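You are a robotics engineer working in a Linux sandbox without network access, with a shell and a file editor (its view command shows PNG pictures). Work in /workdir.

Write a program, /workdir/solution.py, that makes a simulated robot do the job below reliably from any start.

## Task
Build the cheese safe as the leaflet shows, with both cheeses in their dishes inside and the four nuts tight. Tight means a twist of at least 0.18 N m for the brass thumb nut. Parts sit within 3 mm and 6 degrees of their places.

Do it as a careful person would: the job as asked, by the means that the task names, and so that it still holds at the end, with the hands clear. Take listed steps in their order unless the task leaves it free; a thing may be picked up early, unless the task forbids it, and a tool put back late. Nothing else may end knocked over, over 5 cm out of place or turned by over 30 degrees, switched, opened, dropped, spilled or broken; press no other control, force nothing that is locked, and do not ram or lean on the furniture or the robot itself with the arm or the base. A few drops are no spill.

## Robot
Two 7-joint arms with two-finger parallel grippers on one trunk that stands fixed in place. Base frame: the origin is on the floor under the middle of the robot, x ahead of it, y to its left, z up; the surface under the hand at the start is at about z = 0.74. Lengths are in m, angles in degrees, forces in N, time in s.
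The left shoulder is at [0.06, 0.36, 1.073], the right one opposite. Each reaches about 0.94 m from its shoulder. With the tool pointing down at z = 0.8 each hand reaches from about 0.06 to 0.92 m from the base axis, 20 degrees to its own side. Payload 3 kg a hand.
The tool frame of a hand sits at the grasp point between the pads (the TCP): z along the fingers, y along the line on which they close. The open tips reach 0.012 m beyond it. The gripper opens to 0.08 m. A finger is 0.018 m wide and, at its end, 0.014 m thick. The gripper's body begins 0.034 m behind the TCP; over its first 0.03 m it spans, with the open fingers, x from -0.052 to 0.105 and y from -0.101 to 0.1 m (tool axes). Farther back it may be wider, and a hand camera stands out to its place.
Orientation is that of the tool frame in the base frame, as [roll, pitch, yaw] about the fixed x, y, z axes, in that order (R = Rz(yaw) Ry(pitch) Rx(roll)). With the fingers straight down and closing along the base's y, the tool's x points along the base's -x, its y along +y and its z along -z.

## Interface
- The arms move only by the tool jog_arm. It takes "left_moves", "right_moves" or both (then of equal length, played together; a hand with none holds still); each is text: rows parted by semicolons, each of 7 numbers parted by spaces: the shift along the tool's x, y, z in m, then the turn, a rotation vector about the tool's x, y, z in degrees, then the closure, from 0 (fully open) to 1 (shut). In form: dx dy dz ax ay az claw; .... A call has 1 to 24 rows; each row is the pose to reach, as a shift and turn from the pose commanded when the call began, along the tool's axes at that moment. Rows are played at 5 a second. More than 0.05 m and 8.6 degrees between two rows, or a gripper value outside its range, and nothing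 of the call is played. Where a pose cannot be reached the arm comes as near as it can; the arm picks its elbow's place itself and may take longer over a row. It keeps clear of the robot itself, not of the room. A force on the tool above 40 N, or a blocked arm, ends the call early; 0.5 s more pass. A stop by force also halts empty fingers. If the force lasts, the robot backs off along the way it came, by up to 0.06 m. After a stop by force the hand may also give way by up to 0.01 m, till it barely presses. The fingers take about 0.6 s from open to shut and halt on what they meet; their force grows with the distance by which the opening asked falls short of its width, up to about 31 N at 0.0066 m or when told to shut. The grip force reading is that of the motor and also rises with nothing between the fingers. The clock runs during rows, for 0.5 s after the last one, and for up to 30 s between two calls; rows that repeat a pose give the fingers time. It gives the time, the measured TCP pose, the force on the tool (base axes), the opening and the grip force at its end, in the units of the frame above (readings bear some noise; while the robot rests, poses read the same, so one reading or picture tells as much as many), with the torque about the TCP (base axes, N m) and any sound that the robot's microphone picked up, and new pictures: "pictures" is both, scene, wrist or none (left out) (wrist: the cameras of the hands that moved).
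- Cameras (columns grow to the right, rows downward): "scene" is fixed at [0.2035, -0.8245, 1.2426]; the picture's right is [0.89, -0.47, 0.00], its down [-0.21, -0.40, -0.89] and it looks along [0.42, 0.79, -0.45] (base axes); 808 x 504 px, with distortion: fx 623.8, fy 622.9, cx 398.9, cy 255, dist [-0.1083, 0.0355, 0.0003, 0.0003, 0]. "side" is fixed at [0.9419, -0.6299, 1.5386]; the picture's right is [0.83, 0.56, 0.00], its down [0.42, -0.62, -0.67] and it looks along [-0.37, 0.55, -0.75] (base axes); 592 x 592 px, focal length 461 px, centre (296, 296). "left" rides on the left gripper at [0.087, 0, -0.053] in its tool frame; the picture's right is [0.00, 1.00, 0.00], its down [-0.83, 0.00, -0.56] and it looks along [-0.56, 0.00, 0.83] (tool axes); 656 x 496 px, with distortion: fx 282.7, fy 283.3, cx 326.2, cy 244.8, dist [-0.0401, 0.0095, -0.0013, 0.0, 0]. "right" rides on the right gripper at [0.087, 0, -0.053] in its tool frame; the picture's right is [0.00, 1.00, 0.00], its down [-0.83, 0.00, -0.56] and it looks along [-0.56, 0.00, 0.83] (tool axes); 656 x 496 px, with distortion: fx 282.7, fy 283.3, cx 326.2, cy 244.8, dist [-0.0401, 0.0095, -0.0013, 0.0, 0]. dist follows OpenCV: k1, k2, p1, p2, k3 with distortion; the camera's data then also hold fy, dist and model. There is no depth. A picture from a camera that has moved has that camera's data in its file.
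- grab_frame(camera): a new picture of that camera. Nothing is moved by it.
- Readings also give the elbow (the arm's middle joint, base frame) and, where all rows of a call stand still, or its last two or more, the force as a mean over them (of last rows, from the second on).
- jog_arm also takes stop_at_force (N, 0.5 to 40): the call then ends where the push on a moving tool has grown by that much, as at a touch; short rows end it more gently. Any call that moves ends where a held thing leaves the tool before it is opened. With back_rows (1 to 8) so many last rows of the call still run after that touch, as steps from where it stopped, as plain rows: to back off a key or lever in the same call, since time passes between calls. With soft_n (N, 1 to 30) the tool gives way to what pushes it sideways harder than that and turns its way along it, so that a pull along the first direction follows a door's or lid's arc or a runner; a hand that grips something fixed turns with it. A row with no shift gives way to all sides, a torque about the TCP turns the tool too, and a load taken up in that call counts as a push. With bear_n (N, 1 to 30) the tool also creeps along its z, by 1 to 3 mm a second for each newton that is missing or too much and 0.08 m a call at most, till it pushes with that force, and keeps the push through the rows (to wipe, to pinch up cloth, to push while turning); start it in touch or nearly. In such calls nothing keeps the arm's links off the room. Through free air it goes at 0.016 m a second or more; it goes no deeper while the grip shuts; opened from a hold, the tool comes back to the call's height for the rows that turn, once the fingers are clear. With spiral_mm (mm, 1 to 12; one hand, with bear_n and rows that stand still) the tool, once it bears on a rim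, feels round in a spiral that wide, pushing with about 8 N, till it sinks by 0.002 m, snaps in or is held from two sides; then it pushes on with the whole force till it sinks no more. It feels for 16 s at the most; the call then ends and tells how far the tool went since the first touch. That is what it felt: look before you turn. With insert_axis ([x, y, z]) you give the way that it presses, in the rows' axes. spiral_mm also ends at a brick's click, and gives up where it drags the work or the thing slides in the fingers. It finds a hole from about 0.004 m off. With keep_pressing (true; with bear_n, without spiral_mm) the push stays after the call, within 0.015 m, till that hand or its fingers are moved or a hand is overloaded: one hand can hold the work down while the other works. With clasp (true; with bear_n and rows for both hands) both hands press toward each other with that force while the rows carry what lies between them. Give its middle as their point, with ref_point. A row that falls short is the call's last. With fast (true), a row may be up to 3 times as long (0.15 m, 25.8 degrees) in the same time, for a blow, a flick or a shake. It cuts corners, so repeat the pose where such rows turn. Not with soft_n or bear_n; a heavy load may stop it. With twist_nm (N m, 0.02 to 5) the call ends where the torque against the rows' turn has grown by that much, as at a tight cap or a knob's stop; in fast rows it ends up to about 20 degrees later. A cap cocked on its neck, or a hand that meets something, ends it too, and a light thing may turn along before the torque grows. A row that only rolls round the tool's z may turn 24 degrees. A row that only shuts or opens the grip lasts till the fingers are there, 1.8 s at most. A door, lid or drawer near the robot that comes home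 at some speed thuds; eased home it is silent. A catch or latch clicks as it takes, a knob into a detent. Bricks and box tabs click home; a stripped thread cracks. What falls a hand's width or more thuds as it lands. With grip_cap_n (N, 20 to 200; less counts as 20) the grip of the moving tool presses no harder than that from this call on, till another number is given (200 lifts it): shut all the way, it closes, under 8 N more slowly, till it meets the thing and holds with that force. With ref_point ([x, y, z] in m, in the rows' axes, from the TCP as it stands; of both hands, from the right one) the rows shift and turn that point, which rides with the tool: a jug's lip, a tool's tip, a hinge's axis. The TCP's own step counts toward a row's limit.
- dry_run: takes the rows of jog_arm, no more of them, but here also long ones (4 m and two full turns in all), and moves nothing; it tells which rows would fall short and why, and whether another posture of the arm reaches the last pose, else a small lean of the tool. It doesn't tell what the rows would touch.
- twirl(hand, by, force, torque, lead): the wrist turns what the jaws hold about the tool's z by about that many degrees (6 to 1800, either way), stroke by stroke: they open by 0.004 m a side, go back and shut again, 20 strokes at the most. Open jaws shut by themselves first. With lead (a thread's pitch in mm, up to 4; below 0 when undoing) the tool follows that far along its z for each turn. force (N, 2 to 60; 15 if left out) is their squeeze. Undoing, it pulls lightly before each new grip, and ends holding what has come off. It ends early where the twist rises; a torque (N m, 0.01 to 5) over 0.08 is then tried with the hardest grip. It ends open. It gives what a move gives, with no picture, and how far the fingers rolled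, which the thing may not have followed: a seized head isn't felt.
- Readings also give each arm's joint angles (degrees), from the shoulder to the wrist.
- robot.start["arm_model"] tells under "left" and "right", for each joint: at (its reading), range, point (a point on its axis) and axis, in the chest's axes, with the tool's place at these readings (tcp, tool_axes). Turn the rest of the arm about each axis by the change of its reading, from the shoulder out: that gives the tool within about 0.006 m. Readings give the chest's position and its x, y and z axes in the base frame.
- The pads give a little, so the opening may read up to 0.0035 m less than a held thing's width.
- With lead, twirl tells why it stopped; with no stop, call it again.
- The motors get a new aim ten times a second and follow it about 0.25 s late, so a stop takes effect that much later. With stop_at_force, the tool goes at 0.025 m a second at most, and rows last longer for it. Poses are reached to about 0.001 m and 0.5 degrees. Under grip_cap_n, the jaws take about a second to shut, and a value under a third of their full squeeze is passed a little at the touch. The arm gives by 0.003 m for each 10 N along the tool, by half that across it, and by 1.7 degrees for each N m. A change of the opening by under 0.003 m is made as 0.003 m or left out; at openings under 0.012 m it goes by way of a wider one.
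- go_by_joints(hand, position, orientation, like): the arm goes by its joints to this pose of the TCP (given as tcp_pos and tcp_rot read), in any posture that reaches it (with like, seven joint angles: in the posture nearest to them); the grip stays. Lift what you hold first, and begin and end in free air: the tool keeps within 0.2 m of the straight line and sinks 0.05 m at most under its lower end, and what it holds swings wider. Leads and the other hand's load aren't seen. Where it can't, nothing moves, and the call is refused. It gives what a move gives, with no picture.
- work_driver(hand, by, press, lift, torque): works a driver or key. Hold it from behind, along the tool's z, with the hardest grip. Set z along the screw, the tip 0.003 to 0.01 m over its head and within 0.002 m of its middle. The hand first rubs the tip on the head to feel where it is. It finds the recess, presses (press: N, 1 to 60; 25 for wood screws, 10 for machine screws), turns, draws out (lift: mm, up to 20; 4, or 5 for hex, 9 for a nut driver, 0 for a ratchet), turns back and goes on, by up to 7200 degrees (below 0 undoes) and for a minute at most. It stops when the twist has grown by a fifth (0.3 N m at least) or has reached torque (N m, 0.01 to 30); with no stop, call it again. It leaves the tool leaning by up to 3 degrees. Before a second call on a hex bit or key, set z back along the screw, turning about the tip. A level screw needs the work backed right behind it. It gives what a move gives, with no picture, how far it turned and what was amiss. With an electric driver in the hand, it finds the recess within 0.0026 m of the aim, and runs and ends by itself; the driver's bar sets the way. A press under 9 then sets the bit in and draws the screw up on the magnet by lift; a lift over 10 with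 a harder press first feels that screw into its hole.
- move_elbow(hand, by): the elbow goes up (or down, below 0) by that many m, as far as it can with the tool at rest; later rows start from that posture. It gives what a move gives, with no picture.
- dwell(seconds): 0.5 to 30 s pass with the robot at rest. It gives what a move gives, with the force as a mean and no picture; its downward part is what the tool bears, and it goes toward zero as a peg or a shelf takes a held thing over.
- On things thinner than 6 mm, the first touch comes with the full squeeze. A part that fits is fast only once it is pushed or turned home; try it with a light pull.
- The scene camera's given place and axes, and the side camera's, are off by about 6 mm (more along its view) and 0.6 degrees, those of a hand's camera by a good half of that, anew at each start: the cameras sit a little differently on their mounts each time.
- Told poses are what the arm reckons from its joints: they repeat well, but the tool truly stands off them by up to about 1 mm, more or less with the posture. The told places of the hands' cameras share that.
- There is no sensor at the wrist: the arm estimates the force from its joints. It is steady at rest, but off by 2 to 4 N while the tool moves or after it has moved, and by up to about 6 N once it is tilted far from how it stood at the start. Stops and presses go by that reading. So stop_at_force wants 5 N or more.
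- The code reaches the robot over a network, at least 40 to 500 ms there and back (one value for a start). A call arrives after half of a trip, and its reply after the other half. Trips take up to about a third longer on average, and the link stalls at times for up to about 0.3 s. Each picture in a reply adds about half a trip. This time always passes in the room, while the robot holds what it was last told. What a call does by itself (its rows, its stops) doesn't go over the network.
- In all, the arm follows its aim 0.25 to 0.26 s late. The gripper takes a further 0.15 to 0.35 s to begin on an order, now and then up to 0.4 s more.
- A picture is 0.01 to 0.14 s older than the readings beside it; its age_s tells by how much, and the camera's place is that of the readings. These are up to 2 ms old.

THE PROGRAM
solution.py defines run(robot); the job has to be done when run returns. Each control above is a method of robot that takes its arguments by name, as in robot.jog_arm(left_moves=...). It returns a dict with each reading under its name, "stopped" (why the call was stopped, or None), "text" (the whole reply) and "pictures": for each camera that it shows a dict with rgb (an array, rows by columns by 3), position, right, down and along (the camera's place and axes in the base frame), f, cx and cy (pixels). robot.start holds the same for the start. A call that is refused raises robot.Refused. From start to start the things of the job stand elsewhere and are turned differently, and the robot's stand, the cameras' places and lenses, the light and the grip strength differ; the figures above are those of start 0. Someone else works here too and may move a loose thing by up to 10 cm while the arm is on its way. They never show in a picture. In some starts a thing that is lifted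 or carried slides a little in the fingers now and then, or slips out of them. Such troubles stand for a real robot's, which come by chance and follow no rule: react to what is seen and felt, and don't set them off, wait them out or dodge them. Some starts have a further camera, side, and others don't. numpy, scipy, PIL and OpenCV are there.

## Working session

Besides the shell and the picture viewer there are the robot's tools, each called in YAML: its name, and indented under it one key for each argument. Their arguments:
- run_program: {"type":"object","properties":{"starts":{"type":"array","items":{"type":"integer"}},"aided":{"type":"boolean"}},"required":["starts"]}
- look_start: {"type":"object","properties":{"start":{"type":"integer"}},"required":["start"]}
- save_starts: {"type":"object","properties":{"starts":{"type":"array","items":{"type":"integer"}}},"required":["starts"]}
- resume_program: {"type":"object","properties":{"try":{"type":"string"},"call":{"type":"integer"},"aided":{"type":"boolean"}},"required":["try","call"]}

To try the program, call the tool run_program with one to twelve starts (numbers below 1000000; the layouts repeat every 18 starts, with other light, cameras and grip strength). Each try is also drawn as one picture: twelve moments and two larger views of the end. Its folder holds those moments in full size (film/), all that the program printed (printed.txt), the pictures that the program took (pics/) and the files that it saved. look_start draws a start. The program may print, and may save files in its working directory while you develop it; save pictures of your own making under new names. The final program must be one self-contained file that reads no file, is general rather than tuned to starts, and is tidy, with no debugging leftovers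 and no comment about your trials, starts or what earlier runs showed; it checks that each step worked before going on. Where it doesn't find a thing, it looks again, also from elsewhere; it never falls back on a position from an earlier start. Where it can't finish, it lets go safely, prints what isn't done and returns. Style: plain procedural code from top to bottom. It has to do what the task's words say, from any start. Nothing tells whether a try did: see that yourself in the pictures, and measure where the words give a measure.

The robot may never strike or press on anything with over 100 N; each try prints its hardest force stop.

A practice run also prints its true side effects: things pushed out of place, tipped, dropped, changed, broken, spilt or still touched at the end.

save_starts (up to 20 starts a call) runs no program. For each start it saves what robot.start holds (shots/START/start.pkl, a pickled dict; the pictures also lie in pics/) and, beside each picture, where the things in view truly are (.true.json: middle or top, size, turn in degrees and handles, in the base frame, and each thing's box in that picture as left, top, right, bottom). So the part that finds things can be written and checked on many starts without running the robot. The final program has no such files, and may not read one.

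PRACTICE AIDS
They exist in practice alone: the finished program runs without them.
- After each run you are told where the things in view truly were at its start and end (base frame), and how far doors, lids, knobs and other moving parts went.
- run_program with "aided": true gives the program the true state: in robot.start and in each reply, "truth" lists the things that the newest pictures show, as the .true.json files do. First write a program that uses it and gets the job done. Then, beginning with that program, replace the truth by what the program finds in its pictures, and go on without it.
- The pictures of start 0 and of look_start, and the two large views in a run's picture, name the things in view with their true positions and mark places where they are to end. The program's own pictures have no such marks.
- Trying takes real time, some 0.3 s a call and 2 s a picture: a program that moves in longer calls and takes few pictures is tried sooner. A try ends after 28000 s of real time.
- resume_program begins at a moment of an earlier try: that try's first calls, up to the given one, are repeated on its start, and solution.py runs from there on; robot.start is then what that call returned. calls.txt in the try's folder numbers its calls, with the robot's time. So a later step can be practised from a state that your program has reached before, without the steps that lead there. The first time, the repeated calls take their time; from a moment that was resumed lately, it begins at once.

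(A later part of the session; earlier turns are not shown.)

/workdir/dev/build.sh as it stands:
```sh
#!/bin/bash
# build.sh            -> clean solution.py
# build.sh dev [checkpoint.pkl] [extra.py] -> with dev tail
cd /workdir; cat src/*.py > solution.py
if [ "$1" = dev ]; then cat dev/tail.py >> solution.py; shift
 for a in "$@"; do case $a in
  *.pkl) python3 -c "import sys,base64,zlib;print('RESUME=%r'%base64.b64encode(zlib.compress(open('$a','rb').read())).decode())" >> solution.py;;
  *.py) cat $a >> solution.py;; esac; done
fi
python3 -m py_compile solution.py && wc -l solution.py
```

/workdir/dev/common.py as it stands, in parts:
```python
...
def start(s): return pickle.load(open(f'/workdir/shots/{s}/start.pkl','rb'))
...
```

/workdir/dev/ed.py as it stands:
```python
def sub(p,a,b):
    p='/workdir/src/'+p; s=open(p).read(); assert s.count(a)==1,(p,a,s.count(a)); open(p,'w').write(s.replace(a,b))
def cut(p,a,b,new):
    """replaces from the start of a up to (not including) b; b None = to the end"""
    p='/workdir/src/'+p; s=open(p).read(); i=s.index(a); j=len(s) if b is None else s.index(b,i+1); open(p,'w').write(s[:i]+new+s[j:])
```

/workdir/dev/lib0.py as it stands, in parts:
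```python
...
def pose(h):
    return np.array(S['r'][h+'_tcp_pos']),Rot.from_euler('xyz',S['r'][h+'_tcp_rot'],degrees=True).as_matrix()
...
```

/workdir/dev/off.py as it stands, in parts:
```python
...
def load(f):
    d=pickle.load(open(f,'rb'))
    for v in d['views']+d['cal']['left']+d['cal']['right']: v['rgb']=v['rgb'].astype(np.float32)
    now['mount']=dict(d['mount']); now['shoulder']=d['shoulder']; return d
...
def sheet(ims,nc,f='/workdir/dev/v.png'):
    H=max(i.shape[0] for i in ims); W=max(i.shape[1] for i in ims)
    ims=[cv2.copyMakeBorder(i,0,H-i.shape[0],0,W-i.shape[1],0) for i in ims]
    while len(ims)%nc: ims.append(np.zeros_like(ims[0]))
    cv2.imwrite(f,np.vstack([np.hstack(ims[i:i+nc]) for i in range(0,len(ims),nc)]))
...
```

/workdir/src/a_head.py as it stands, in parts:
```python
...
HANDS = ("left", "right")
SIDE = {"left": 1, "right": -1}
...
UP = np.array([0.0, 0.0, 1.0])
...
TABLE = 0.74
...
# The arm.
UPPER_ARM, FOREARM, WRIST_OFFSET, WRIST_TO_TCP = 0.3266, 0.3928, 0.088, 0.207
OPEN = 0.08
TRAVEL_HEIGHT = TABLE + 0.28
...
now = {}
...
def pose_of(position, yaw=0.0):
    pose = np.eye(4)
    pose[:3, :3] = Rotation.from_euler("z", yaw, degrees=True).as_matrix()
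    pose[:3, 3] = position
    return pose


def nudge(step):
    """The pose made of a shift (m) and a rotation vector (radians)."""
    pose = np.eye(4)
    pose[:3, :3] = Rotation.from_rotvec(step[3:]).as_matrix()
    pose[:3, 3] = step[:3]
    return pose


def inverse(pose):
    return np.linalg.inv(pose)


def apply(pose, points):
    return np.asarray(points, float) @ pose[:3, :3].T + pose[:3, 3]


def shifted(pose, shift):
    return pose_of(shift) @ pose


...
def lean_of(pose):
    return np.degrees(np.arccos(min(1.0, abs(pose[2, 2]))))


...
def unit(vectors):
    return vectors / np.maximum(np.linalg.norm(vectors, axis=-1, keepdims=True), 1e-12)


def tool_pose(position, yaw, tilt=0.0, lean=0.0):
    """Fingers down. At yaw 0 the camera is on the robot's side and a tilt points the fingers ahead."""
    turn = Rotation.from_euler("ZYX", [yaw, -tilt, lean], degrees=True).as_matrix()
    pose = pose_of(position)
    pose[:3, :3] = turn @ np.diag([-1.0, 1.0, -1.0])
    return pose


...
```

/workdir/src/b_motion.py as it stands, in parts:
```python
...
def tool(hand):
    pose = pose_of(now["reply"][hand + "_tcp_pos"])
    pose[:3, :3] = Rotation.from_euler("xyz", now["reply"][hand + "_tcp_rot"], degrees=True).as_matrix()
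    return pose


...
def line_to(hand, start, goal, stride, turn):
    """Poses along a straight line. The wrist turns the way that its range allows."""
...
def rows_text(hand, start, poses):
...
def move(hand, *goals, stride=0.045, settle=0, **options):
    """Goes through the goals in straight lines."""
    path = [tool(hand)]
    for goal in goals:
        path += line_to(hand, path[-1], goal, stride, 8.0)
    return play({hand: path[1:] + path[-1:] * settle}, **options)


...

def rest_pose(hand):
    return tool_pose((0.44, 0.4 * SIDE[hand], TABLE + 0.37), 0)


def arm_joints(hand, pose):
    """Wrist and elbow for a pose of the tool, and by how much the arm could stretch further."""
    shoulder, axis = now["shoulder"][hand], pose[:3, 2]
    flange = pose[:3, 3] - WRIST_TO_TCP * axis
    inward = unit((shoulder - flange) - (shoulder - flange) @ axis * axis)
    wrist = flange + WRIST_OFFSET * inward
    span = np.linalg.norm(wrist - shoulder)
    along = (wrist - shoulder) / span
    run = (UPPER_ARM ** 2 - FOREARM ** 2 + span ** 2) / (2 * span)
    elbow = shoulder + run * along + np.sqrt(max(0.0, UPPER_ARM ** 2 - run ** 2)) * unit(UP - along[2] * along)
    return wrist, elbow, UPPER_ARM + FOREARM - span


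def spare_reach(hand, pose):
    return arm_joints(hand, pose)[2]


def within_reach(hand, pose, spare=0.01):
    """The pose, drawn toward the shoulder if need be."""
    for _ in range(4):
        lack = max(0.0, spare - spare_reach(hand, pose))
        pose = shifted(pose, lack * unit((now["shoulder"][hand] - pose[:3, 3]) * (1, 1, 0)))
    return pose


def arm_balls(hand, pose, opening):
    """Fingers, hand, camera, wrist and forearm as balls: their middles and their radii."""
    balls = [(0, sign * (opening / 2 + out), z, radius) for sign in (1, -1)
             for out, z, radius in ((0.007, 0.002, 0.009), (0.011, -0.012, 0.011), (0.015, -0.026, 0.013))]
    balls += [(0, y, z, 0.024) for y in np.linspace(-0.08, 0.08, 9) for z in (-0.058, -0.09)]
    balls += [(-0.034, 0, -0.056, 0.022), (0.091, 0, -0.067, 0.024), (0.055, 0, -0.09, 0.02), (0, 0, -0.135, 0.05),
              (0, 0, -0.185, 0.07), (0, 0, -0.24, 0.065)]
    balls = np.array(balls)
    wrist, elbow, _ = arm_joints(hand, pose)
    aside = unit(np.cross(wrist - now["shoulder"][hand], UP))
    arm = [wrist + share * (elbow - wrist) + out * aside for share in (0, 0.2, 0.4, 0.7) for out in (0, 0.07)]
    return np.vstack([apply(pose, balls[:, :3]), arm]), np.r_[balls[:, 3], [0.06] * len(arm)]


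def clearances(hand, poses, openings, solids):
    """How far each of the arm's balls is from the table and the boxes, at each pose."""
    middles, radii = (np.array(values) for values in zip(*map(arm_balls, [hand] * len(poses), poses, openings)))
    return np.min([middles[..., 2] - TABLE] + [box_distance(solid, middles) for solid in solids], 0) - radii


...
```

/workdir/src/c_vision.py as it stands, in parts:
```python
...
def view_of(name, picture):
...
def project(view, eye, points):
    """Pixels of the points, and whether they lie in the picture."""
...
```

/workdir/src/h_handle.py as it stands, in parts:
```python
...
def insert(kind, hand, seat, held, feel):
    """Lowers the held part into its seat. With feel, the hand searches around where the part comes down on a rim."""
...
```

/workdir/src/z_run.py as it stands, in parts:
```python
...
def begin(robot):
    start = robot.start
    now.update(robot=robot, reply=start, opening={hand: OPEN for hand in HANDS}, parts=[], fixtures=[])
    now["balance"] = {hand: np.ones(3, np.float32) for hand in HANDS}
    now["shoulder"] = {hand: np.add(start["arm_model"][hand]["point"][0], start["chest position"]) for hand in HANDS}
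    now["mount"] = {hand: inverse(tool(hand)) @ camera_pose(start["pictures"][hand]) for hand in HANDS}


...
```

```bash
cd /workdir && cat dev/tail.py dev/notwirl.py dev/fake.py dev/x4.py; cat dev/ed.py; cat dev/off.py
```

```text
# ===== dev tail =====
import pickle, copy, sys, time as _time
np.set_printoptions(precision=1, suppress=True, linewidth=200)
DEV = {'n': 0, 'views': 0, 'grasp': (0, None)}
def say(*a): print('[%d]' % DEV['n'], *a, file=DEV.setdefault('log', None) or DEV.__setitem__('log', open('log.txt', 'w', buffering=1)) or DEV['log'])
def event(*a): say('EVENT', *a); DEV.setdefault('events', []).append('[%d] ' % DEV['n'] + ' '.join(map(str, a)))
class Spy:
    def __init__(s, r): s._r = r; s.start = r.start; s.Refused = r.Refused
    def __getattr__(s, name):
        f = getattr(s._r, name)
        def g(**k):
            DEV['n'] += 1
            r = f(**k)
            if r.get('truth'): DEV['truth'] = r['truth']
            if 'grip_cap_n' in k: DEV['grasp'] = (r['time'], DEV.get('kind'))
            st = r.get('stopped')
            if st:
                if 'left the tool' in st or 'left the' in st: event('SLIP', DEV['grasp'][1], '%.1fs' % (r['time'] - DEV['grasp'][0]), [np.array(r[h + '_tcp_pos']) * 1e3 for h in HANDS if h + '_moves' in k]); say(st)
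                elif 'as much as was asked' in st or 'twist' in st: say(name, 'stop:', st[:70], {q: r[q] for q in ('fingers rolled',) if q in r})
                else: event(name, 'STOPPED', st[:150])
            extra = [l for l in r['text'].split('\n') if not l.startswith(('time', 'left_', 'right_', 'chest', 'stops so', 'stopped', 'truth')) and 'joints allow' not in l]
            if name == 'go_by_joints': say('STRAIGHTEN', k['hand'], np.round(now['reply'][k['hand'] + '_joint angles']), np.round(r[k['hand'] + '_joint angles']))
            if any('leant' in l for l in extra): event(extra)
            for h in HANDS:
                if h + '_moves' in k or k.get('hand') == h:
                    open('track.txt', 'a').write('%d %s %s t=%.1f p %s rot %s w %.1f F %s elbow %s q %s\n' % (DEV['n'], sys._getframe(2).f_code.co_name, h[0], r['time'], np.array(r[h + '_tcp_pos']) * 1e3, np.array(r[h + '_tcp_rot']), r[h + '_gripper_width'] * 1e3, np.array(r[h + '_ft_force']), np.round(np.array(r[h + '_elbow']) * 1e3).astype(int), np.round(r[h + '_joint angles']).astype(int)))
            if extra and name != 'grab_frame': say(name, extra[:4].__repr__()[:300])
            return r
        return g
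def state():
    return copy.deepcopy({k: v for k, v in now.items() if k not in ('robot', 'reply', 'margin')})
_look = look
def look(name):
    v = _look(name); DEV['views'] += 1
    d = dict(v); d['rgb'] = v['rgb'].astype(np.float16); d['now'] = state(); d['call'] = DEV['n']; d['truth'] = DEV.get('truth')
    f = sys._getframe(1)
    if f.f_code.co_name == 'inspect': f = f.f_back
    d['caller'] = f.f_code.co_name; L = f.f_locals
    d['locals'] = copy.deepcopy({k: L[k] for k in ('kind', 'held', 'seat', 'part', 'plan') if k in L})
    pickle.dump(d, open('v%03d.pkl' % DEV['n'], 'wb'))
    return v
_fit = fit
def fit(views, shape, pose, doubt, *a, **k):
    p, q = _fit(views, shape, pose, doubt, *a, **k)
    if len(views) == 1 or k.get('calibrate'):
        d = inverse(pose) @ p
        say('   fit %s/%s share %.2f d %s rot %s at %s' % (sys._getframe(1).f_code.co_name, getattr(shape, '__name__', ''), q, d[:3, 3] * 1e3, Rotation.from_matrix(d[:3, :3]).as_rotvec(degrees=True), p[:3, 3] * 1e3))
    return p, q
def checkpoint(label=''):
    d = state(); d['margin'] = now.get('margin'); d['n'] = DEV['n']
    if d['margin'] is not None: d['margin'] = d['margin'].astype(np.float16)
    pickle.dump(d, open('cp%03d.pkl' % DEV['n'], 'wb')); say('CHECKPOINT %s t=%.0f' % (label, now['reply']['time']))
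def watch(name, before=None, after=None):
    f = globals().get(name)
    if f is None: return
    def g(*a, **k):
        if before: before(*a, **k)
        r = f(*a, **k)
        if after: after(r, *a, **k)
        return r
    g.__name__ = name; globals()[name] = g
for _n in ('fit_part', 'set_aside', 'tighten'): watch(_n, lambda part, *a, _n=_n, **k: (DEV.update(kind=part['kind']), checkpoint(_n + ' ' + part['kind'])), lambda r, part, *a, _n=_n, **k: r or event(_n, part['kind'], 'FAILED'))
watch('arrange', lambda: checkpoint('arrange'))
watch('slide_base', lambda s: (DEV.update(kind='base'), say('slide', (s - now['base'])[:3, 3] * 1e3)))
watch('take', None, lambda p, *a: p and say('  plan', p['hand'], p['grip']['yaw'], p['grip']['tilt'], p['grip']['offset'], round(p['cost'], 1), 'w', width(p['hand'])))
watch('grasp', None, lambda r, part, plan: r or event('grasp failed', part['kind']))
watch('find_again', lambda part, *a: (event('find_again', part['kind'], part['pose'][:3, 3] * 1e3), checkpoint('find_again')), lambda r, part, *a: event('  ->', r, part['pose'][:3, 3] * 1e3, [(t['name'][-6:], t['centre'], t['tilt']) for t in DEV.get('truth') or [] if t['tilt'] > 8]))
watch('insert', None, lambda r, kind, hand, seat, held, feel: (say if r else event)('  insert', kind, r, (tool(hand) - seat @ inverse(held))[:3, 3] * 1e3, force(hand)))
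watch('set_down', lambda part, *a: say('set_down', part['kind']))
TRUE = {'cheese': 'cured', 'post': 'post', 'panel': 'gauze', 'board': 'board', 'roof': 'roof', 'nut': 'nut', 'base': 'safe base'}
def true_near(kind, p):
    ts = [t for t in DEV.get('truth') or [] if TRUE[kind] in t['name']]
    return min(ts, key=lambda t: np.linalg.norm(t['centre'] - p), default=None)
def middle(kind): return np.array([0, 0, 0.008 if kind == 'roof' else -HEIGHTS[kind] / 2])
def after_in_hand(h, view, kind, held):
    c = apply(view['tool'] @ h, middle(kind)); t = true_near(kind, c)
    if t:
        true = apply(inverse(view['tool']), t['centre']); e = (apply(h, middle(kind)) - true) * 1e3; s = (true - apply(held, middle(kind))) * 1e3
        (event if np.linalg.norm(s) > 3 or np.linalg.norm(e) > 2.5 else say)('  in_hand', kind, 'err', e, 'slid', s, 'tilt', t['tilt'], 'fitted %.1f' % lean_of(view['tool'] @ h))
watch('in_hand', None, after_in_hand)
def after_sits(r, part, hand):
    if not r: event('not sits', part['kind'])
    k = part['kind']; b = true_near('base', now['base'][:3, 3]); t = true_near(k, apply(part['pose'], middle(k)))
    if b and t:
        B = pose_of((*b['centre'][:2], TABLE), yaw_of(now['base'])); e = min([(t['centre'] - apply(B @ s, middle(k))) * 1e3 for s in seats(k) + [pose_of((0, 0, 0), 180) @ q for q in seats(k)]], key=np.linalg.norm)
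        (event if np.linalg.norm(e) > 2.5 else say)('  true seat err', k, e, 'yaw %.0f' % wrap(t['yaw'] - yaw_of(part['pose']), 360 if k == 'post' else 90), 'tilt', t['tilt'], 'base err', (now['base'] - B)[:2, 3] * 1e3)
watch('sits', None, after_sits)
watch('find_safe', None, lambda r, *a: r or event('safe not found'))
watch('scan_wide', lambda *a: event('scan_wide'))
watch('grooves_along_xy', None, lambda r, *a: say('  grooves %.2f' % r[1]))
def restore(robot, d):
    DEV['n'] = d.pop('n'); now.update(d); now['robot'] = robot; now['reply'] = robot.start
def resumed(robot):
    print(build())
    for hand in HANDS: rest(hand)
_run = run
def run(robot):
    robot = Spy(robot); t0 = _time.process_time()
    try:
        if 'RESUME' in globals():
            import base64, zlib
            restore(robot, pickle.loads(zlib.decompress(base64.b64decode(RESUME)))); resumed(robot)
        else:
            _run(robot)
    except Exception:
        import traceback; event('CRASH', traceback.format_exc()[-500:])
    finally:
        print('\n'.join(DEV.get('events', [])[:14]))
        print('END t=%.0f calls %d views %d cpu %.0f' % (now['reply']['time'], DEV['n'], DEV['views'], _time.process_time() - t0))
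def tighten(nut): return True
# fills `now` from the truth of a saved start (for planning tests)
exec(open('/workdir/dev/off.py').read())
sys.path.insert(0,'/workdir/dev')
import common,os
def fake(s,leaf=True):
    T=common.truth(s); d=common.start(s)
    now['shoulder']={h:np.array(d['arm_model'][h]['point'][0])+d['chest position'] for h in HANDS}
    now['parts']=[]; now['fixtures']=[]
    for k,n in {'post':'post','panel':'gauze','roof':'roof','cheese':'cured','nut':'nut','board':'back'}.items():
        for t in tr(T,n): now['parts'].append(dict(kind=k,pose=pose_of((*t['centre'][:2],TABLE+TOPS[{'post':'stand','panel':'rack','board':'rack'}.get(k,k)]),t['yaw']),done=False))
    t=tr(T,'base')[0]; now['base']=pose_of((*t['centre'][:2],TABLE),t['yaw'])
    for k,g in (('stand',parts('post')),('rack',parts('panel')+parts('board'))):
        c=np.mean([p['pose'][:3,3] for p in g],0); w=g[0]['pose'][:3,3]-c
        now['fixtures']+=body(k,pose_of(c,np.degrees(np.arctan2(w[1],w[0]))+90*(k=='rack')))
    if leaf:
        sc,lf,m=pickle.load(open('/workdir/dev/leaf.pkl','rb'))[s]; now['fixtures']+=body('leaflet',lf)
        g=grid_over(WORKSPACE); now['margin']=np.minimum(np.minimum(g[...,0]-.24,1.0-g[...,0]),.55-np.abs(g[...,1]))
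    return d
exec(open('/workdir/dev/fake.py').read())
for s in map(int,sys.argv[1:]) if sys.argv[1:] else range(18):
    fake(s); out=[]; t0=time.time()
    shift=best_shift(); out.append('shift %.2f %.2f -> %.2f %.2f'%(*shift[:2],*(now['base'][:2,3]+shift[:2])))
    def relay(p,keep,why):
        pl=plan_for(p,free_spots(p,keep)); out.append('[%s %s %s]'%(why,p['kind'],'--' if pl is None else '%.0f %.2f'%(pl['cost'],gap(p['pose'],pl['target']))))
        if pl: p['pose']=pl['target']
    for p in in_the_way(shift): relay(p,swept(shift),'way')
    now['base']=shifted(now['base'],shift)
    for p in parts('roof')+parts('nut'):
        if trouble_beside(now['base'],ways_to_take(p))==HOPELESS: relay(p,(),'later')
    for kind in ('cheese','post','board','panel','roof','nut'):
        for p in parts(kind):
            pl=plan_for(p,free_seats(kind))
            if pl is None: out.append(kind+':--'); continue
            g=pl['grip']; lean=lean_of(pl['pick']@pl['held'])
            out.append('%s:%s%s%s%s/%.0f'%(kind[:2],pl['hand'][0],g['tilt'] or '','o' if g['offset'] else '','L%.0f'%lean if lean>1 else '',pl['cost'])); p['pose']=pl['target']; p['done']=True
    print(s,' '.join(out),round(time.time()-t0,1))
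def sub(p,a,b):
    p='/workdir/src/'+p; s=open(p).read(); assert s.count(a)==1,(p,a,s.count(a)); open(p,'w').write(s.replace(a,b))
def cut(p,a,b,new):
    """replaces from the start of a up to (not including) b; b None = to the end"""
    p='/workdir/src/'+p; s=open(p).read(); i=s.index(a); j=len(s) if b is None else s.index(b,i+1); open(p,'w').write(s[:i]+new+s[j:])
import sys,glob,pickle,numpy as np,cv2,time
np.set_printoptions(precision=4,suppress=True,linewidth=170)
for f in sorted(glob.glob('/workdir/src/*.py')): exec(compile(open(f).read(),f,'exec'),globals())
def load(f):
    d=pickle.load(open(f,'rb'))
    for v in d['views']+d['cal']['left']+d['cal']['right']: v['rgb']=v['rgb'].astype(np.float32)
    now['mount']=dict(d['mount']); now['shoulder']=d['shoulder']; return d
def tr(truth,name): return [t for t in truth if name in t['name']]
def draw(view,shape,pose,solids=(),scale=2,im=None,reach=1.5):
    if im is None: im=cv2.resize((255*(np.clip(view['rgb'][:,:,::-1],0,255)/255.)**0.75).astype(np.uint8),None,fx=scale,fy=scale,interpolation=cv2.INTER_CUBIC)
    eye=eye_of(view); pts,pix,nn,ok=match_edges(view,eye,shape,pose,reach,solids); uv=project(view,eye,apply(pose,pts))[0]
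    for a,b,o in zip(uv,pix,ok):
        cv2.circle(im,tuple(np.round((a+.5)*scale-.5).astype(int)),1,(0,255,0) if o and np.linalg.norm(a-b)<.8 else (0,0,255),-1)
    return im
def calib(d):
    t=tr(d['truth'],'base')[0]; b=pose_of((*t['centre'][:2],TABLE),t['yaw'])
    for h in HANDS:
        m0=now['mount'][h].copy()
        p,q=fit(d['cal'][h],base_outline,b,(.01,.01,0,0,0,3),(12,8,5,3,2,1.5),calibrate=True)
        d['cal_'+h]=(p,q,(now['mount'][h]-m0)[:3,3]*1e3)
    return p
def lv(f):
    """loads a logged view and the state that went with it"""
    v=pickle.load(open(f,'rb')); v['rgb']=v['rgb'].astype(np.float32); now.update(v['now']); L=v['locals']
    if 'part' in L:
        same=[p for p in now['parts'] if np.allclose(p['pose'],L['part']['pose'])]
        if same: L['part']=same[0]
    return v
def sheet(ims,nc,f='/workdir/dev/v.png'):
    H=max(i.shape[0] for i in ims); W=max(i.shape[1] for i in ims)
    ims=[cv2.copyMakeBorder(i,0,H-i.shape[0],0,W-i.shape[1],0) for i in ims]
    while len(ims)%nc: ims.append(np.zeros_like(ims[0]))
    cv2.imwrite(f,np.vstack([np.hstack(ims[i:i+nc]) for i in range(0,len(ims),nc)]))
def crop(im,v,p,r,scale=2):
    c=((project(v,eye_of(v),np.array(p)[None])[0][0]+.5)*scale).astype(int); r=np.broadcast_to(r,2)*scale
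    im=cv2.copyMakeBorder(im,r[1],r[1],r[0],r[0],0); c=np.clip(c,0,[im.shape[1]-2*r[0],im.shape[0]-2*r[1]]); return im[c[1]:c[1]+2*r[1],c[0]:c[0]+2*r[0]]
```

```bash
cd /workdir && ls runs | tail -8; tail -12 runs/018_start3/log.txt | cut -c1-330; echo; tail -8 runs/018_start3/track.txt | cut -c1-250; echo; tail -5 runs/018_start3/calls.txt | cut -c1-600
```

```text
015_start0
015_start1
015_start10
015_start3
016_start0
017_start0
018_start10
018_start3
  File "solution.py", line 206, in play
    now["reply"] = now["robot"].jog_arm(**rows, **options)
                   ~~~~~~~~~~~~~~~~~~~~^^^^^^^^^^^^^^^^^^^
  File "solution.py", line 1562, in g
    r = f(**k)
           ~~~~~~~~~~~~^^
Refused: row 1 steps farther than a row can; nothing moved


281 move l t=557.0 p [857.3  15.9 806.8] rot [179.9 -35.    0. ] w 80.0 F [-0.1 -0.3 -1.5] elbow [ 365  243 1088] q [  18   73   10   51  -45   29 -127]
283 move l t=558.4 p [858.   15.8 782.7] rot [179.9 -35.    0. ] w 51.0 F [-1.4 -1.7 -1.1] elbow [ 364  241 1064] q [  19   77   10   47  -44   29 -127]
284 lower l t=560.2 p [857.3  15.3 756.7] rot [179.9 -35.    0. ] w 51.0 F [ 1.2 -0.4  0.8] elbow [ 360  238 1034] q [  20   82   10   41  -44   29 -128]
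285 set_fingers l t=561.8 p [857.4  15.4 756.8] rot [179.9 -35.    0. ] w 26.1 F [ 1.2 -0.3  0.9] elbow [ 360  238 1034] q [  20   82   10   41  -44   29 -128]
286 move l t=563.2 p [858.1  15.8 786.7] rot [-180.  -35.    0.] w 26.1 F [ 0.7 -0.5 -2.5] elbow [ 364  241 1068] q [  19   76   10   47  -44   29 -127]
287 move l t=564.1 p [857.5  15.5 807.4] rot [-179.8  -34.9    0.3] w 26.1 F [-0.2 -0.7 -1.4] elbow [ 364  242 1087] q [  19   73   10   50  -44   30 -127]
288 move l t=568.1 p [ 501.5 -143.5 1019.3] rot [-179.9  -35.1   86.6] w 26.1 F [2.6 1.2 0. ] elbow [ 229  126 1226] q [ 52  48   7  54 -26 107 -37]
290 move l t=569.2 p [ 500.3 -143.1 1018.7] rot [-180.   -35.1   86.6] w 26.1 F [ 2.7  0.8 -0.6] elbow [ 229  127 1227] q [ 52  47   7  55 -26 107 -37]

286 563.2 s jog_arm
287 564.1 s jog_arm
288 568.1 s jog_arm
289 568.2 s grab_frame
290 569.2 s jog_arm
```

```bash
cd /workdir && python3 - <<'E'
import pickle,numpy as np
d=pickle.load(open('shots/0/start.pkl','rb'))
np.set_printoptions(precision=4,suppress=True,linewidth=170)
am=d['arm_model']
for h in ('left','right'):
    print(h)
    for k,v in am[h].items(): print(k, np.array(v) if not isinstance(v,str) else v)
print({k:v for k,v in am.items() if k not in('left','right')})
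E
grep -n "EVENT" runs/018_start10/log.txt | head -6 | cut -c1-400
```

```text
left
at [  7.45 -13.63   7.64 140.78   2.25  52.73  13.55]
range [[-164.  164.]
 [ -99.   99.]
 [-164.  164.]
 [   6.  174.]
 [-164.  164.]
 [ -33.  179.]
 [-209.  119.]]
point [[ 0.06    0.36    0.    ]
 [ 0.06    0.36    0.    ]
 [-0.0138  0.3697  0.3071]
 [ 0.0636  0.3485  0.3264]
 [ 0.4085  0.2622  0.1596]
 [ 0.4085  0.2622  0.1596]
 [ 0.4941  0.2417  0.0526]]
axis [[ 0.      0.     -1.    ]
 [ 0.1297  0.9916  0.    ]
 [ 0.2336 -0.0306 -0.9719]
 [ 0.2566  0.966   0.0313]
 [-0.774   0.186   0.6053]
 [ 0.2337  0.9723  0.    ]
 [-0.0003  0.0001  1.    ]]
slides [False False False False False False False]
tcp [ 0.4942  0.2417 -0.0474]
tool_axes [[-1.     -0.0007 -0.0003]
 [-0.0007  1.     -0.0001]
 [ 0.0003 -0.0001 -1.    ]]
right
at [  5.6  -14.22   6.42 135.19   1.88  58.85  10.79]
range [[-164.  164.]
 [ -99.   99.]
 [-164.  164.]
 [   6.  174.]
 [-164.  164.]
 [ -33.  179.]
 [-209.  119.]]
point [[ 0.06   -0.36    0.    ]
 [ 0.06   -0.36    0.    ]
 [-0.0173 -0.3676  0.3063]
 [ 0.0609 -0.3506  0.3265]
 [ 0.4253 -0.2779  0.1991]
 [ 0.4253 -0.2779  0.1991]
 [ 0.5119 -0.2613  0.0923]]
axis [[ 0.      0.      1.    ]
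 [-0.0975  0.9952  0.    ]
 [-0.2445 -0.024   0.9694]
 [-0.2048  0.9784 -0.0275]
 [ 0.8414  0.1617 -0.5157]
 [-0.1883  0.9821  0.0006]
 [ 0.0018  0.001  -1.    ]]
slides [False False False False False False False]
tcp [ 0.5121 -0.2612 -0.0077]
tool_axes [[-1.     -0.0011 -0.0018]
 [-0.0011  1.      0.001 ]
 [ 0.0018  0.001  -1.    ]]
{}
158:[265] EVENT jog_arm STOPPED stopped in row 3 (right hand): the arm was blocked (forearm on something outside); the commanded pose is now the measured one
159:[265] EVENT ['the right forearm leant on something, up to 18 N']
161:[267] EVENT grasp failed nut
163:[270] EVENT ['the right forearm leant on something, up to 11 N']
165:[271] EVENT jog_arm STOPPED stopped in row 4 (right hand): the arm was blocked (forearm on something outside); the commanded pose is now the measured one
166:[271] EVENT ['the right forearm leant on something, up to 46 N', 'hardest press of base, trunk or arm so far: 46 N']
```

```bash
cd /workdir && ls runs/018_start3/*.pkl | tail -5; cat > dev/e20.py <<'E'
def resumed(robot):
    print(now['reply']['text'][:900])
    p = tool('left')
    goal = shifted(p, (-0.02, -0.08, 0))
    print(now['robot']._r.dry_run(left_moves=rows_text('left', p, line_to('left', p, goal, 0.045, 8))))
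    move('left', goal, settle=1)
    print(now['reply']['text'][:1500]); print([k for k in now['reply']])
E
dev/build.sh dev $(ls runs/018_start3/cp*.pkl | tail -1) dev/e20.py; grep -n "CHECKPOINT" runs/018_start3/log.txt | tail -3; tail -25 runs/018_start3/log.txt | head -14 | cut -c1-200
```

```text
runs/018_start3/v265.pkl
runs/018_start3/v272.pkl
runs/018_start3/v278.pkl
runs/018_start3/v282.pkl
runs/018_start3/v289.pkl
1666 solution.py
136:[248] CHECKPOINT fit_part nut t=499
149:[263] CHECKPOINT fit_part nut t=523
161:[278] CHECKPOINT fit_part nut t=545
[278]    fit find_safe/tips_outline share 0.91 d [-0.1 -0.1  0. ] rot [ 0.  0. -0.] at [ 449.9 -104.7  739.5]
[278]    fit sits/nut_outline share 0.90 d [ 0.1 -0.2 -0.8] rot [0. 0. 0.] at [514.9  -8.8 893.7]
[278]   true seat err nut [ 0.1 -0.1 -1. ] yaw 8 tilt 0 base err [-0.1  0.3]
[278] CHECKPOINT fit_part nut t=545
[282]    fit standing/nut_outline share 0.87 d [-0.4  0.1  0. ] rot [0. 0. 0.] at [857.8  15.8 756. ]
[287]   plan left 180 -35 0 8.2 w 0.0261
[288] jog_arm ['left hand out of reach, approached as far as the arm can: row 17 (row 17: the arm would meet the other arm; short by 0.029 m and 6.0 degrees)']
[289]    fit in_hand/outline share 0.89 d [-0.3  0.   0.4] rot [ 0.  -0.3  0. ] at [ 501.5 -143.5 1018.8]
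[289]   in_hand nut err [ 0.3 -0.5  0.4] slid [-0.6  0.5 -0. ] tilt 0 fitted 0.2
[289]    fit find_safe/roof_outline share 0.95 d [-0.6  0.7 -0.8] rot [0.  0.  0.1] at [ 450.4 -105.7  871.2]
[289]    fit find_safe/tips_outline share 1.00 d [ 0.1 -0.1  0. ] rot [ 0.  0. -0.] at [ 450.3 -105.2  739.2]
[290] jog_arm ['left hand out of reach, approached as far as the arm can: row 1 (row 1: the arm would meet the other arm; short by 0.044 m and 3.0 degrees)']
[291] EVENT CRASH al, contacts)}, stop_at_force=TOUCH)
  File "solution.py", line 206, in play
```

resume_program:
  try: "018_start3"
  call: 290

```text
start 3: the program ran to its end; ended at 571 s after 2 calls; force stops 0; side effects: none; picture: runs/019_start3/film.png
truly, at the start (base frame, m): cheese safe base middle [0.688, -0.065, 0.813], turned -168.0 degrees; corner post middle [0.564, 0.272, 0.802], turned -95.0 degrees; corner post middle [0.559, 0.215, 0.802], turned -95.0 degrees; corner post middle [0.554, 0.157, 0.802], turned -5.0 degrees; corner post middle [0.549, 0.099, 0.802], turned 85.0 degrees; gauze panel middle [0.703, 0.226, 0.798], turned -94.0 degrees; gauze panel middle [0.751, 0.222, 0.798], turned -94.0 degrees; gauze panel middle [0.799, 0.219, 0.798], turned -94.0 degrees; back board middle [0.846, 0.215, 0.798], turned -94.0 degrees; small cured cheese middle [0.496, -0.018, 0.759], turned 61.0 degrees; small cured cheese middle [0.512, -0.327, 0.759], turned 125.0 degrees; cheese safe roof middle [0.756, -0.432, 0.758], turned -94.0 degrees; brass thumb nut middle [0.591, -0.245, 0.748], turned -172.0 degrees; brass thumb nut middle [0.704, -0.225, 0.748], turned 160.0 degrees; brass thumb nut middle [0.805, -0.24, 0.748], turned -141.0 degrees; brass thumb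 nut middle [0.858, 0.016, 0.748], turned -91.0 degrees
truly, at the end (base frame, m): cheese safe base middle [0.45, -0.105, 0.813], turned -169.0 degrees; corner post middle [0.547, -0.17, 0.812], turned 101.0 degrees; corner post middle [0.386, -0.202, 0.812], turned 11.0 degrees; corner post middle [0.354, -0.041, 0.812], turned -79.0 degrees; corner post middle [0.515, -0.009, 0.812], turned -168.0 degrees; gauze panel middle [0.466, -0.186, 0.814], turned -169.0 degrees; gauze panel middle [0.37, -0.122, 0.814], turned -79.0 degrees; gauze panel middle [0.531, -0.089, 0.814], turned -79.0 degrees; back board middle [0.434, -0.026, 0.814], turned -169.0 degrees; small cured cheese middle [0.419, -0.112, 0.783], turned -63.0 degrees; small cured cheese middle [0.482, -0.099, 0.783], turned 167.0 degrees; cheese safe roof middle [0.45, -0.106, 0.88], turned -169.0 degrees; brass thumb nut middle [0.515, -0.009, 0.886], turned -161.0 degrees; brass thumb nut middle [0.386, -0.201, 0.886], turned -158.0 degrees; brass thumb nut middle [0.805, -0.24, 0.748], turned -141.0 degrees; brass thumb nut middle [0.501, -0.143, 0.88], turned -4.0 degrees
 row 1 (row 1: the arm would meet the other arm; short by 0.044 m and 3.0 degrees)
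right_tcp_pos: [0.4406, -0.3996, 1.1111]
right_tcp_rot: [-179.8, 0.0, -179.9]
right_ft_force: [0.8, 0.5, 1.3]
right_torque: [-0.01, 0.08, 0.1]
right_gripper_width: 0.08
right_grip_force: 0.1
right_joint angles: [-15.4, -31.3, 8.3, 143.1, 4.4, 68.1, -10.0]
right_elbow: [-0.028, -0.323, 1.3852]
left joints allow a turn about the tool's z of: [30.0, -160.0]
chest position: [0.0, 0.0001, 1.0729]
chest axes: [[1.0, 0.0, 0.0], [0.0, 1.0, 0.0], [0.0, 0.0, 1.0]]
{'stopped': None, 'text': 'left hand would fall short: row 1, 2 (row 1: the arm would meet the other arm; short by 0.041 m and 0.0 degrees; no clear posture reaches the last pose from here; it does with the tool turned by [-30.0, 2.0, 0.0] degrees about the base axes)', 'left hand would fall short': 'row 1, 2 (row 1: the arm would meet the other arm; short by 0.041 m and 0.0 degrees; no clear posture reaches the last pose from here; it does with the tool turned by [-30.0, 2.0, 0.0] degrees about the base axes)', 'pictures': {}}
time: 570.6
left_tcp_pos: [0.5004, -0.1431, 1.0189]
left_tcp_rot: [180.0, -35.1, 86.6]
left_ft_force: [2.7, 0.7, -0.2]
left_torque: [-0.25, 0.13, 0.25]
left_gripper_width: 0.0798
left_grip_force: 0.0
left_joint angles: [52.2, 47.2, 6.7, 54.9, -25.5, 106.8, -36.6]
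left_elbow: [0.2289, 0.127, 1.2271]
left hand out of reach, approached as far as the arm can: row 1 (row 1: the arm would meet the other arm; short by 0.041 m and 0.0 degrees)
right_tcp_pos: [0.4406, -0.3996, 1.1111]
right_tcp_rot: [-179.8, 0.0, -179.9]
right_ft_force: [0.8, 0.5, 1.2]
right_torque: [0.0, 0.07, 0.11]
right_gripper_width: 0.08
right_grip_force: 0.0
right_joint angles: [-15.4, -31.4, 8.3, 143.1, 4.4, 68.1, -10.0]
right_elbow: [-0.028, -0.323, 1.3852]
left joints allow a turn about the tool's z of: [30.0, -160.0]
chest position: [0.0, 0.0001, 1.0729]
chest axes: [[1.0, 0.0, 0.0], [0.0, 1.0, 0.0], [0.0, 0.0, 1.0]]
heard: thud
['stopped', 'text', 'time', 'left_tcp_pos', 'left_tcp_rot', 'left_ft_force', 'left_torque', 'left_gripper_width', 'left_grip_force', 'left_joint angles', 'left_elbow', 'left hand out of reach, approached as far as the arm can', 'right_tcp_pos', 'right_tcp_rot', 'right_ft_force', 'right_torque', 'right_gripper_width', 'right_grip_force', 'right_joint angles', 'right_elbow', "left joints allow a turn about the tool's z of", 'chest position', 'chest axes', 'heard', 'pictures']

END t=571 calls 279 views 0 cpu 0
```

```bash
cd /workdir && ls runs/018_start10/film/ && python3 - <<'E'
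import cv2,glob
fs=sorted(glob.glob('runs/018_start10/film/*'))
print(cv2.imread(fs[0]).shape)
E
grep -E "^26[3-9]|^27[01]" runs/018_start10/track.txt | cut -c1-220; ls start0/pics
```

```text
00_0s.png
01_28s.png
02_86s.png
03_111s.png
04_143s.png
05_182s.png
06_234s.png
07_291s.png
08_361s.png
09_452s.png
10_565s.png
11_676s.png
(400, 640, 3)
263 move r t=594.2 p [ 899.5 -173.6  805.9] rot [ 179.8   27.7 -164.9] w 79.6 F [-0.7  0.2  1.6] elbow [ 378 -294 1104] q [11 70  2 55  0 27 -4]
265 move r t=596.2 p [ 899.3 -174.8  784.9] rot [ 179.4   28.  -165.6] w 51.6 F [ 1.  -0.8  1.8] elbow [ 380 -294 1087] q [11 73  2 53  0 26 -3]
266 set_fingers r t=597.8 p [ 899.5 -175.   785.4] rot [ 179.4   28.1 -165.6] w 51.6 F [ 1.  -0.7  2. ] elbow [ 380 -294 1087] q [11 73  2 53  0 26 -3]
267 move r t=599.4 p [ 899.7 -174.8  815.1] rot [ 179.4   28.1 -165.6] w 51.6 F [-0.2 -0.2  0.7] elbow [ 378 -295 1112] q [11 68  2 57  0 26 -3]
268 move r t=603.0 p [ 900.2 -173.3  806.9] rot [-179.8   28.1 -165.2] w 79.6 F [ 0.  -0.6  0.9] elbow [ 378 -293 1104] q [11 70  2 56 -1 26 -2]
270 move r t=605.1 p [ 901.7 -175.5  784.8] rot [-179.8   28.  -164.8] w 51.6 F [0.2 0.1 1.1] elbow [ 380 -294 1081] q [11 74  2 52 -1 27 -3]
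271 lower r t=606.8 p [ 907.9 -175.4  786.9] rot [-179.8   28.9 -165.3] w 51.6 F [ 0.1  0.9 -0.5] elbow [ 380 -294 1074] q [11 75  2 49 -1 27 -3]
000_left.json
000_left.png
000_right.json
000_right.png
000_scene.json
000_scene.png
000_side.json
000_side.png
```

View /workdir/runs/018_start10/film.png

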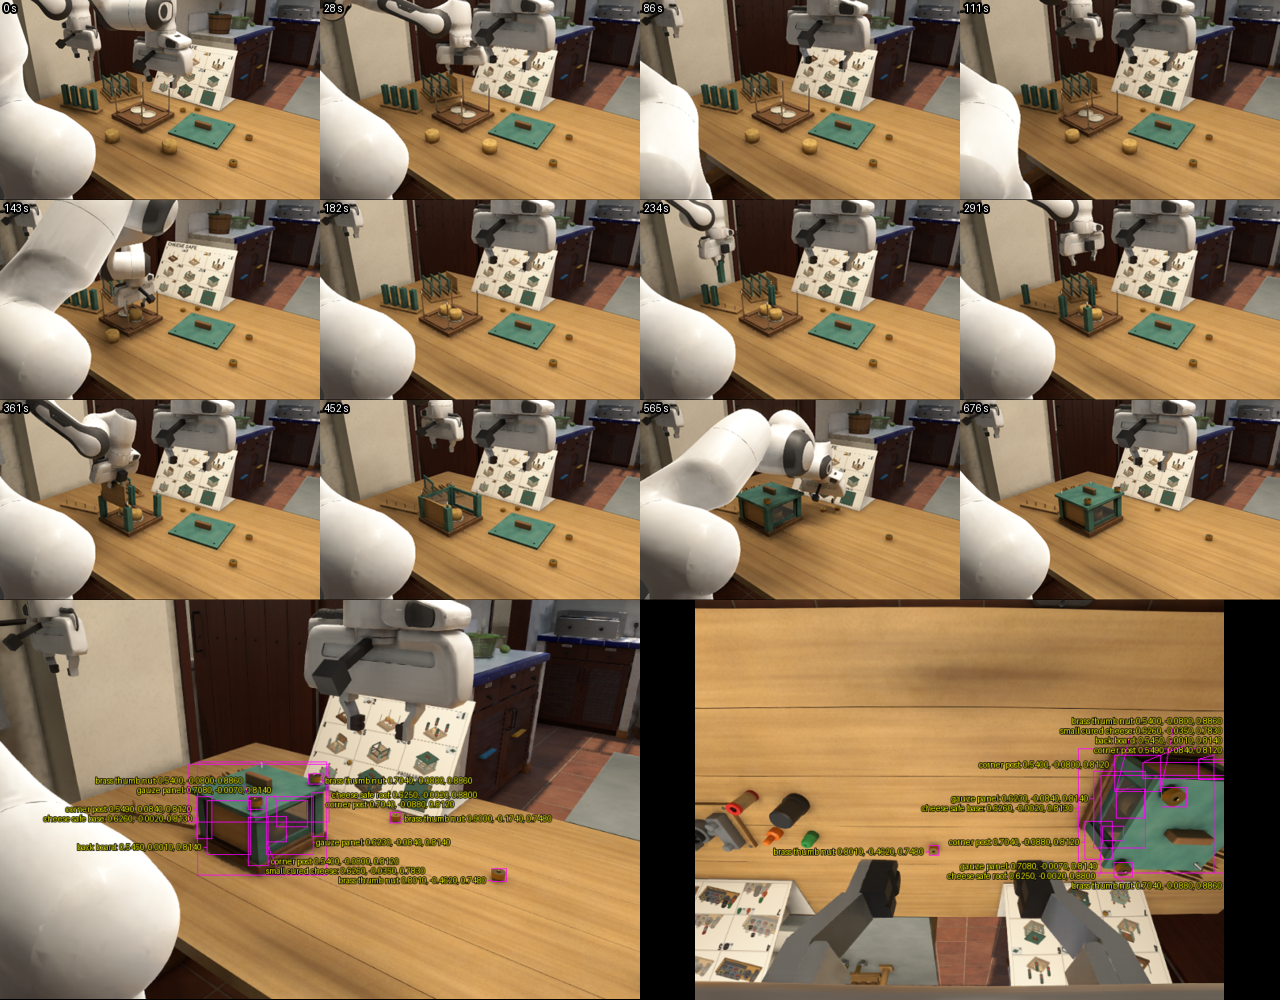

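```bash
cd /workdir && cat > dev/x11.py <<'E'
exec(open('/workdir/dev/off.py').read())
sys.path.insert(0,'/workdir/dev'); import common
ims=[]
for s in (0,):
  d=common.start(s)
  begin(type('R',(),{'start':d}))
  for cam in ('side','scene'):
    p=d['pictures'][cam]; now['balance'][cam]=np.ones(3,np.float32)
    v=view_of(cam,p); im=cv2.resize(p['rgb'][:,:,::-1].copy(),None,fx=1.3,fy=1.3)
    for h in HANDS:
        m,r=arm_balls(h,tool(h),0.08)
        uv,ins=project(v,v['told'],m); dep=apply(inverse(v['told']),m)[:,2]
        for a,b,c in list(zip(uv,r,dep))[-11:]:
            cv2.circle(im,tuple((a*1.3).astype(int)),int(1.3*b/c*v['focal'][0]),(0,0,255),1)
    ims.append(im)
sheet(ims,2)
E
python3 dev/x11.py
```

```text
(no output)
```

View /workdir/dev/v.png

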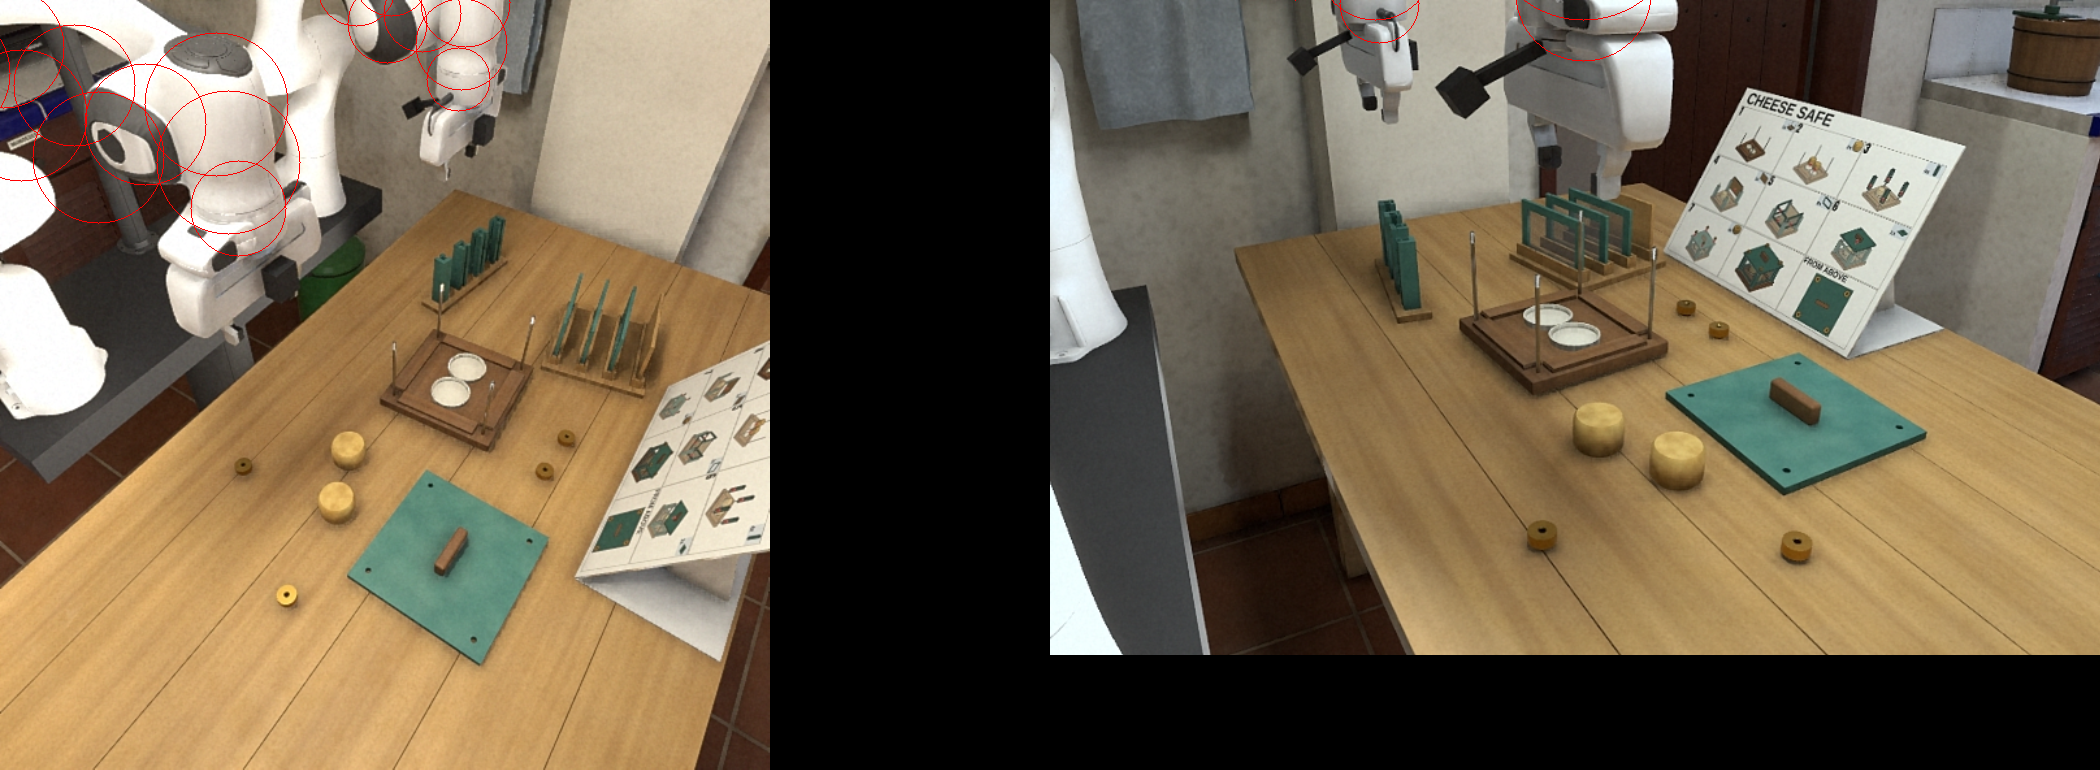

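```bash
cd /workdir && cp -r src src_bak1 && python3 - <<'E'
import sys; sys.path.insert(0,'dev')
from ed import *
sub('a_head.py','UPPER_ARM, FOREARM, WRIST_OFFSET, WRIST_TO_TCP = 0.3266, 0.3928, 0.088, 0.207\n','UPPER_ARM, FOREARM, FOREARM_SKEW, WRIST_OFFSET, WRIST_TO_TCP = 0.3266, 0.3928, 0.2116, 0.088, 0.207\n')
cut('b_motion.py','def rest_pose','def within_reach','''def rest_pose(hand):
    return tool_pose((0.42, 0.44 * SIDE[hand], TABLE + 0.37), 0)


def forearm_at(hand, pose):
    """The wrist and the forearm's direction with the elbow up, and by how much the arm could stretch further."""
    shoulder, axis = now["shoulder"][hand], pose[:3, 2]
    flange = pose[:3, 3] - WRIST_TO_TCP * axis
    forearm = flange - shoulder
    for _ in range(2):
        wrist = flange - WRIST_OFFSET * unit(forearm - forearm @ axis * axis)
        span = np.linalg.norm(wrist - shoulder)
        along = (wrist - shoulder) / span
        bend = FOREARM_SKEW + np.arccos(min(1.0, (span ** 2 + FOREARM ** 2 - UPPER_ARM ** 2) / (2 * span * FOREARM)))
        forearm = np.cos(bend) * along - np.sin(bend) * unit(UP - along[2] * along)
    return wrist, forearm, UPPER_ARM + FOREARM - span


def spare_reach(hand, pose):
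    return forearm_at(hand, pose)[2]


''')
cut('b_motion.py','    wrist, elbow, _ = arm_joints','def clearances','''    wrist, forearm, _ = forearm_at(hand, pose)
    axes = np.array([forearm, unit(np.cross(forearm, pose[:3, 2]))])
    arm = np.array([(0, 0, 0.06), (0, 0.078, 0.064), (-0.075, 0.08, 0.05), (-0.14, 0.06, 0.055), (-0.21, 0.02, 0.065),
                    (-0.29, 0, 0.065)])
    return np.vstack([apply(pose, balls[:, :3]), wrist + arm[:, :2] @ axes]), np.r_[balls[:, 3], arm[:, 2]]


''')
E
cat > dev/x12.py <<'E'
exec(open('/workdir/dev/off.py').read())
sys.path.insert(0,'/workdir/dev'); import common,re
d=common.start(0); begin(type('R',(),{'start':d}))
def fk(h,q):
    m=d['arm_model'][h]; T=np.eye(4); out=[]
    for a,p,ax,qq in zip(m['at'],m['point'],m['axis'],q):
        out.append((apply(T,p)+d['chest position'],T[:3,:3]@ax))
        R=nudge(np.r_[0,0,0,np.array(ax)*np.radians(qq-a)]); T=T@pose_of(p)@R@pose_of(-np.array(p))
    return out
rows=[]
for f in glob.glob('/workdir/runs/018*/track.txt')+glob.glob('/workdir/runs/015*/track.txt'):
    for l in open(f):
        a=[np.array(x.split(),float) for x in re.findall(r'\[([^\]]*)\]',l)]; h={'l':'left','r':'right'}[l.split()[2]]
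        if len(a)<5: continue
        P=pose_of(a[0]/1e3); P[:3,:3]=Rotation.from_euler('xyz',a[1],degrees=True).as_matrix()
        J=fk(h,a[4]); w,fo,sp=forearm_at(h,P); m,r=arm_balls(h,P,.08)
        bul=J[4][0]+0.078*J[5][1]; mid=J[4][0]-0.21*J[4][1]*(1 if h=='right' else -1)
        rows.append((np.linalg.norm(w-J[4][0]),np.linalg.norm(m[-5]-bul),np.linalg.norm(w-0.21*fo-mid),a[4][2],a[4][4],a[4][5],lean_of(P),P[2,3],sp))
R=np.array(rows); print(len(R)); print(np.percentile(R[:,:3],[50,90,99],axis=0))
low=R[R[:,7]<0.92]; print(np.percentile(low[:,:3],[50,90,99],axis=0)); print(low[np.argsort(-low[:,1])[::6][:12]])
E
python3 dev/x12.py
```

```text
478
[[0.0077 0.0097 0.0174]
 [0.025  0.0329 0.063 ]
 [0.0444 0.0572 0.0923]]
[[0.0078 0.0101 0.0146]
 [0.0294 0.0395 0.0701]
 [0.0534 0.0673 0.0938]]
[[  0.0545   0.0692   0.079   23.     -44.      13.       0.3      0.7637   0.3839]
 [  0.0413   0.0571   0.0752  29.     -40.      20.       0.3162   0.7774   0.332 ]
 [  0.037    0.0542   0.0943  37.     -41.      37.       0.1414   0.7868   0.2087]
 [  0.0376   0.0497   0.0697  35.     -34.      23.       0.3162   0.806    0.3397]
 [  0.0356   0.0437   0.0568  37.     -29.      18.       0.4      0.814    0.3966]
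 [  0.0294   0.0396   0.0805  30.     -35.      43.       0.4472   0.7784   0.1316]
 [  0.0264   0.037    0.0626 -36.      26.      33.       0.3162   0.8467   0.2729]
 [  0.0244   0.0348   0.0719  28.     -32.      46.       0.1414   0.7773   0.1068]
 [  0.0205   0.0302   0.0702  31.     -33.      53.       0.1414   0.8018   0.0733]
 [  0.0196   0.026    0.0461 -44.      18.      37.       0.3      0.8961   0.2869]
 [  0.0181   0.0232   0.0471 -24.       0.      52.      21.8159   0.8848   0.0332]
 [  0.0163   0.0208   0.0314 -19.      13.      30.       0.2236   0.8472   0.2848]]
```

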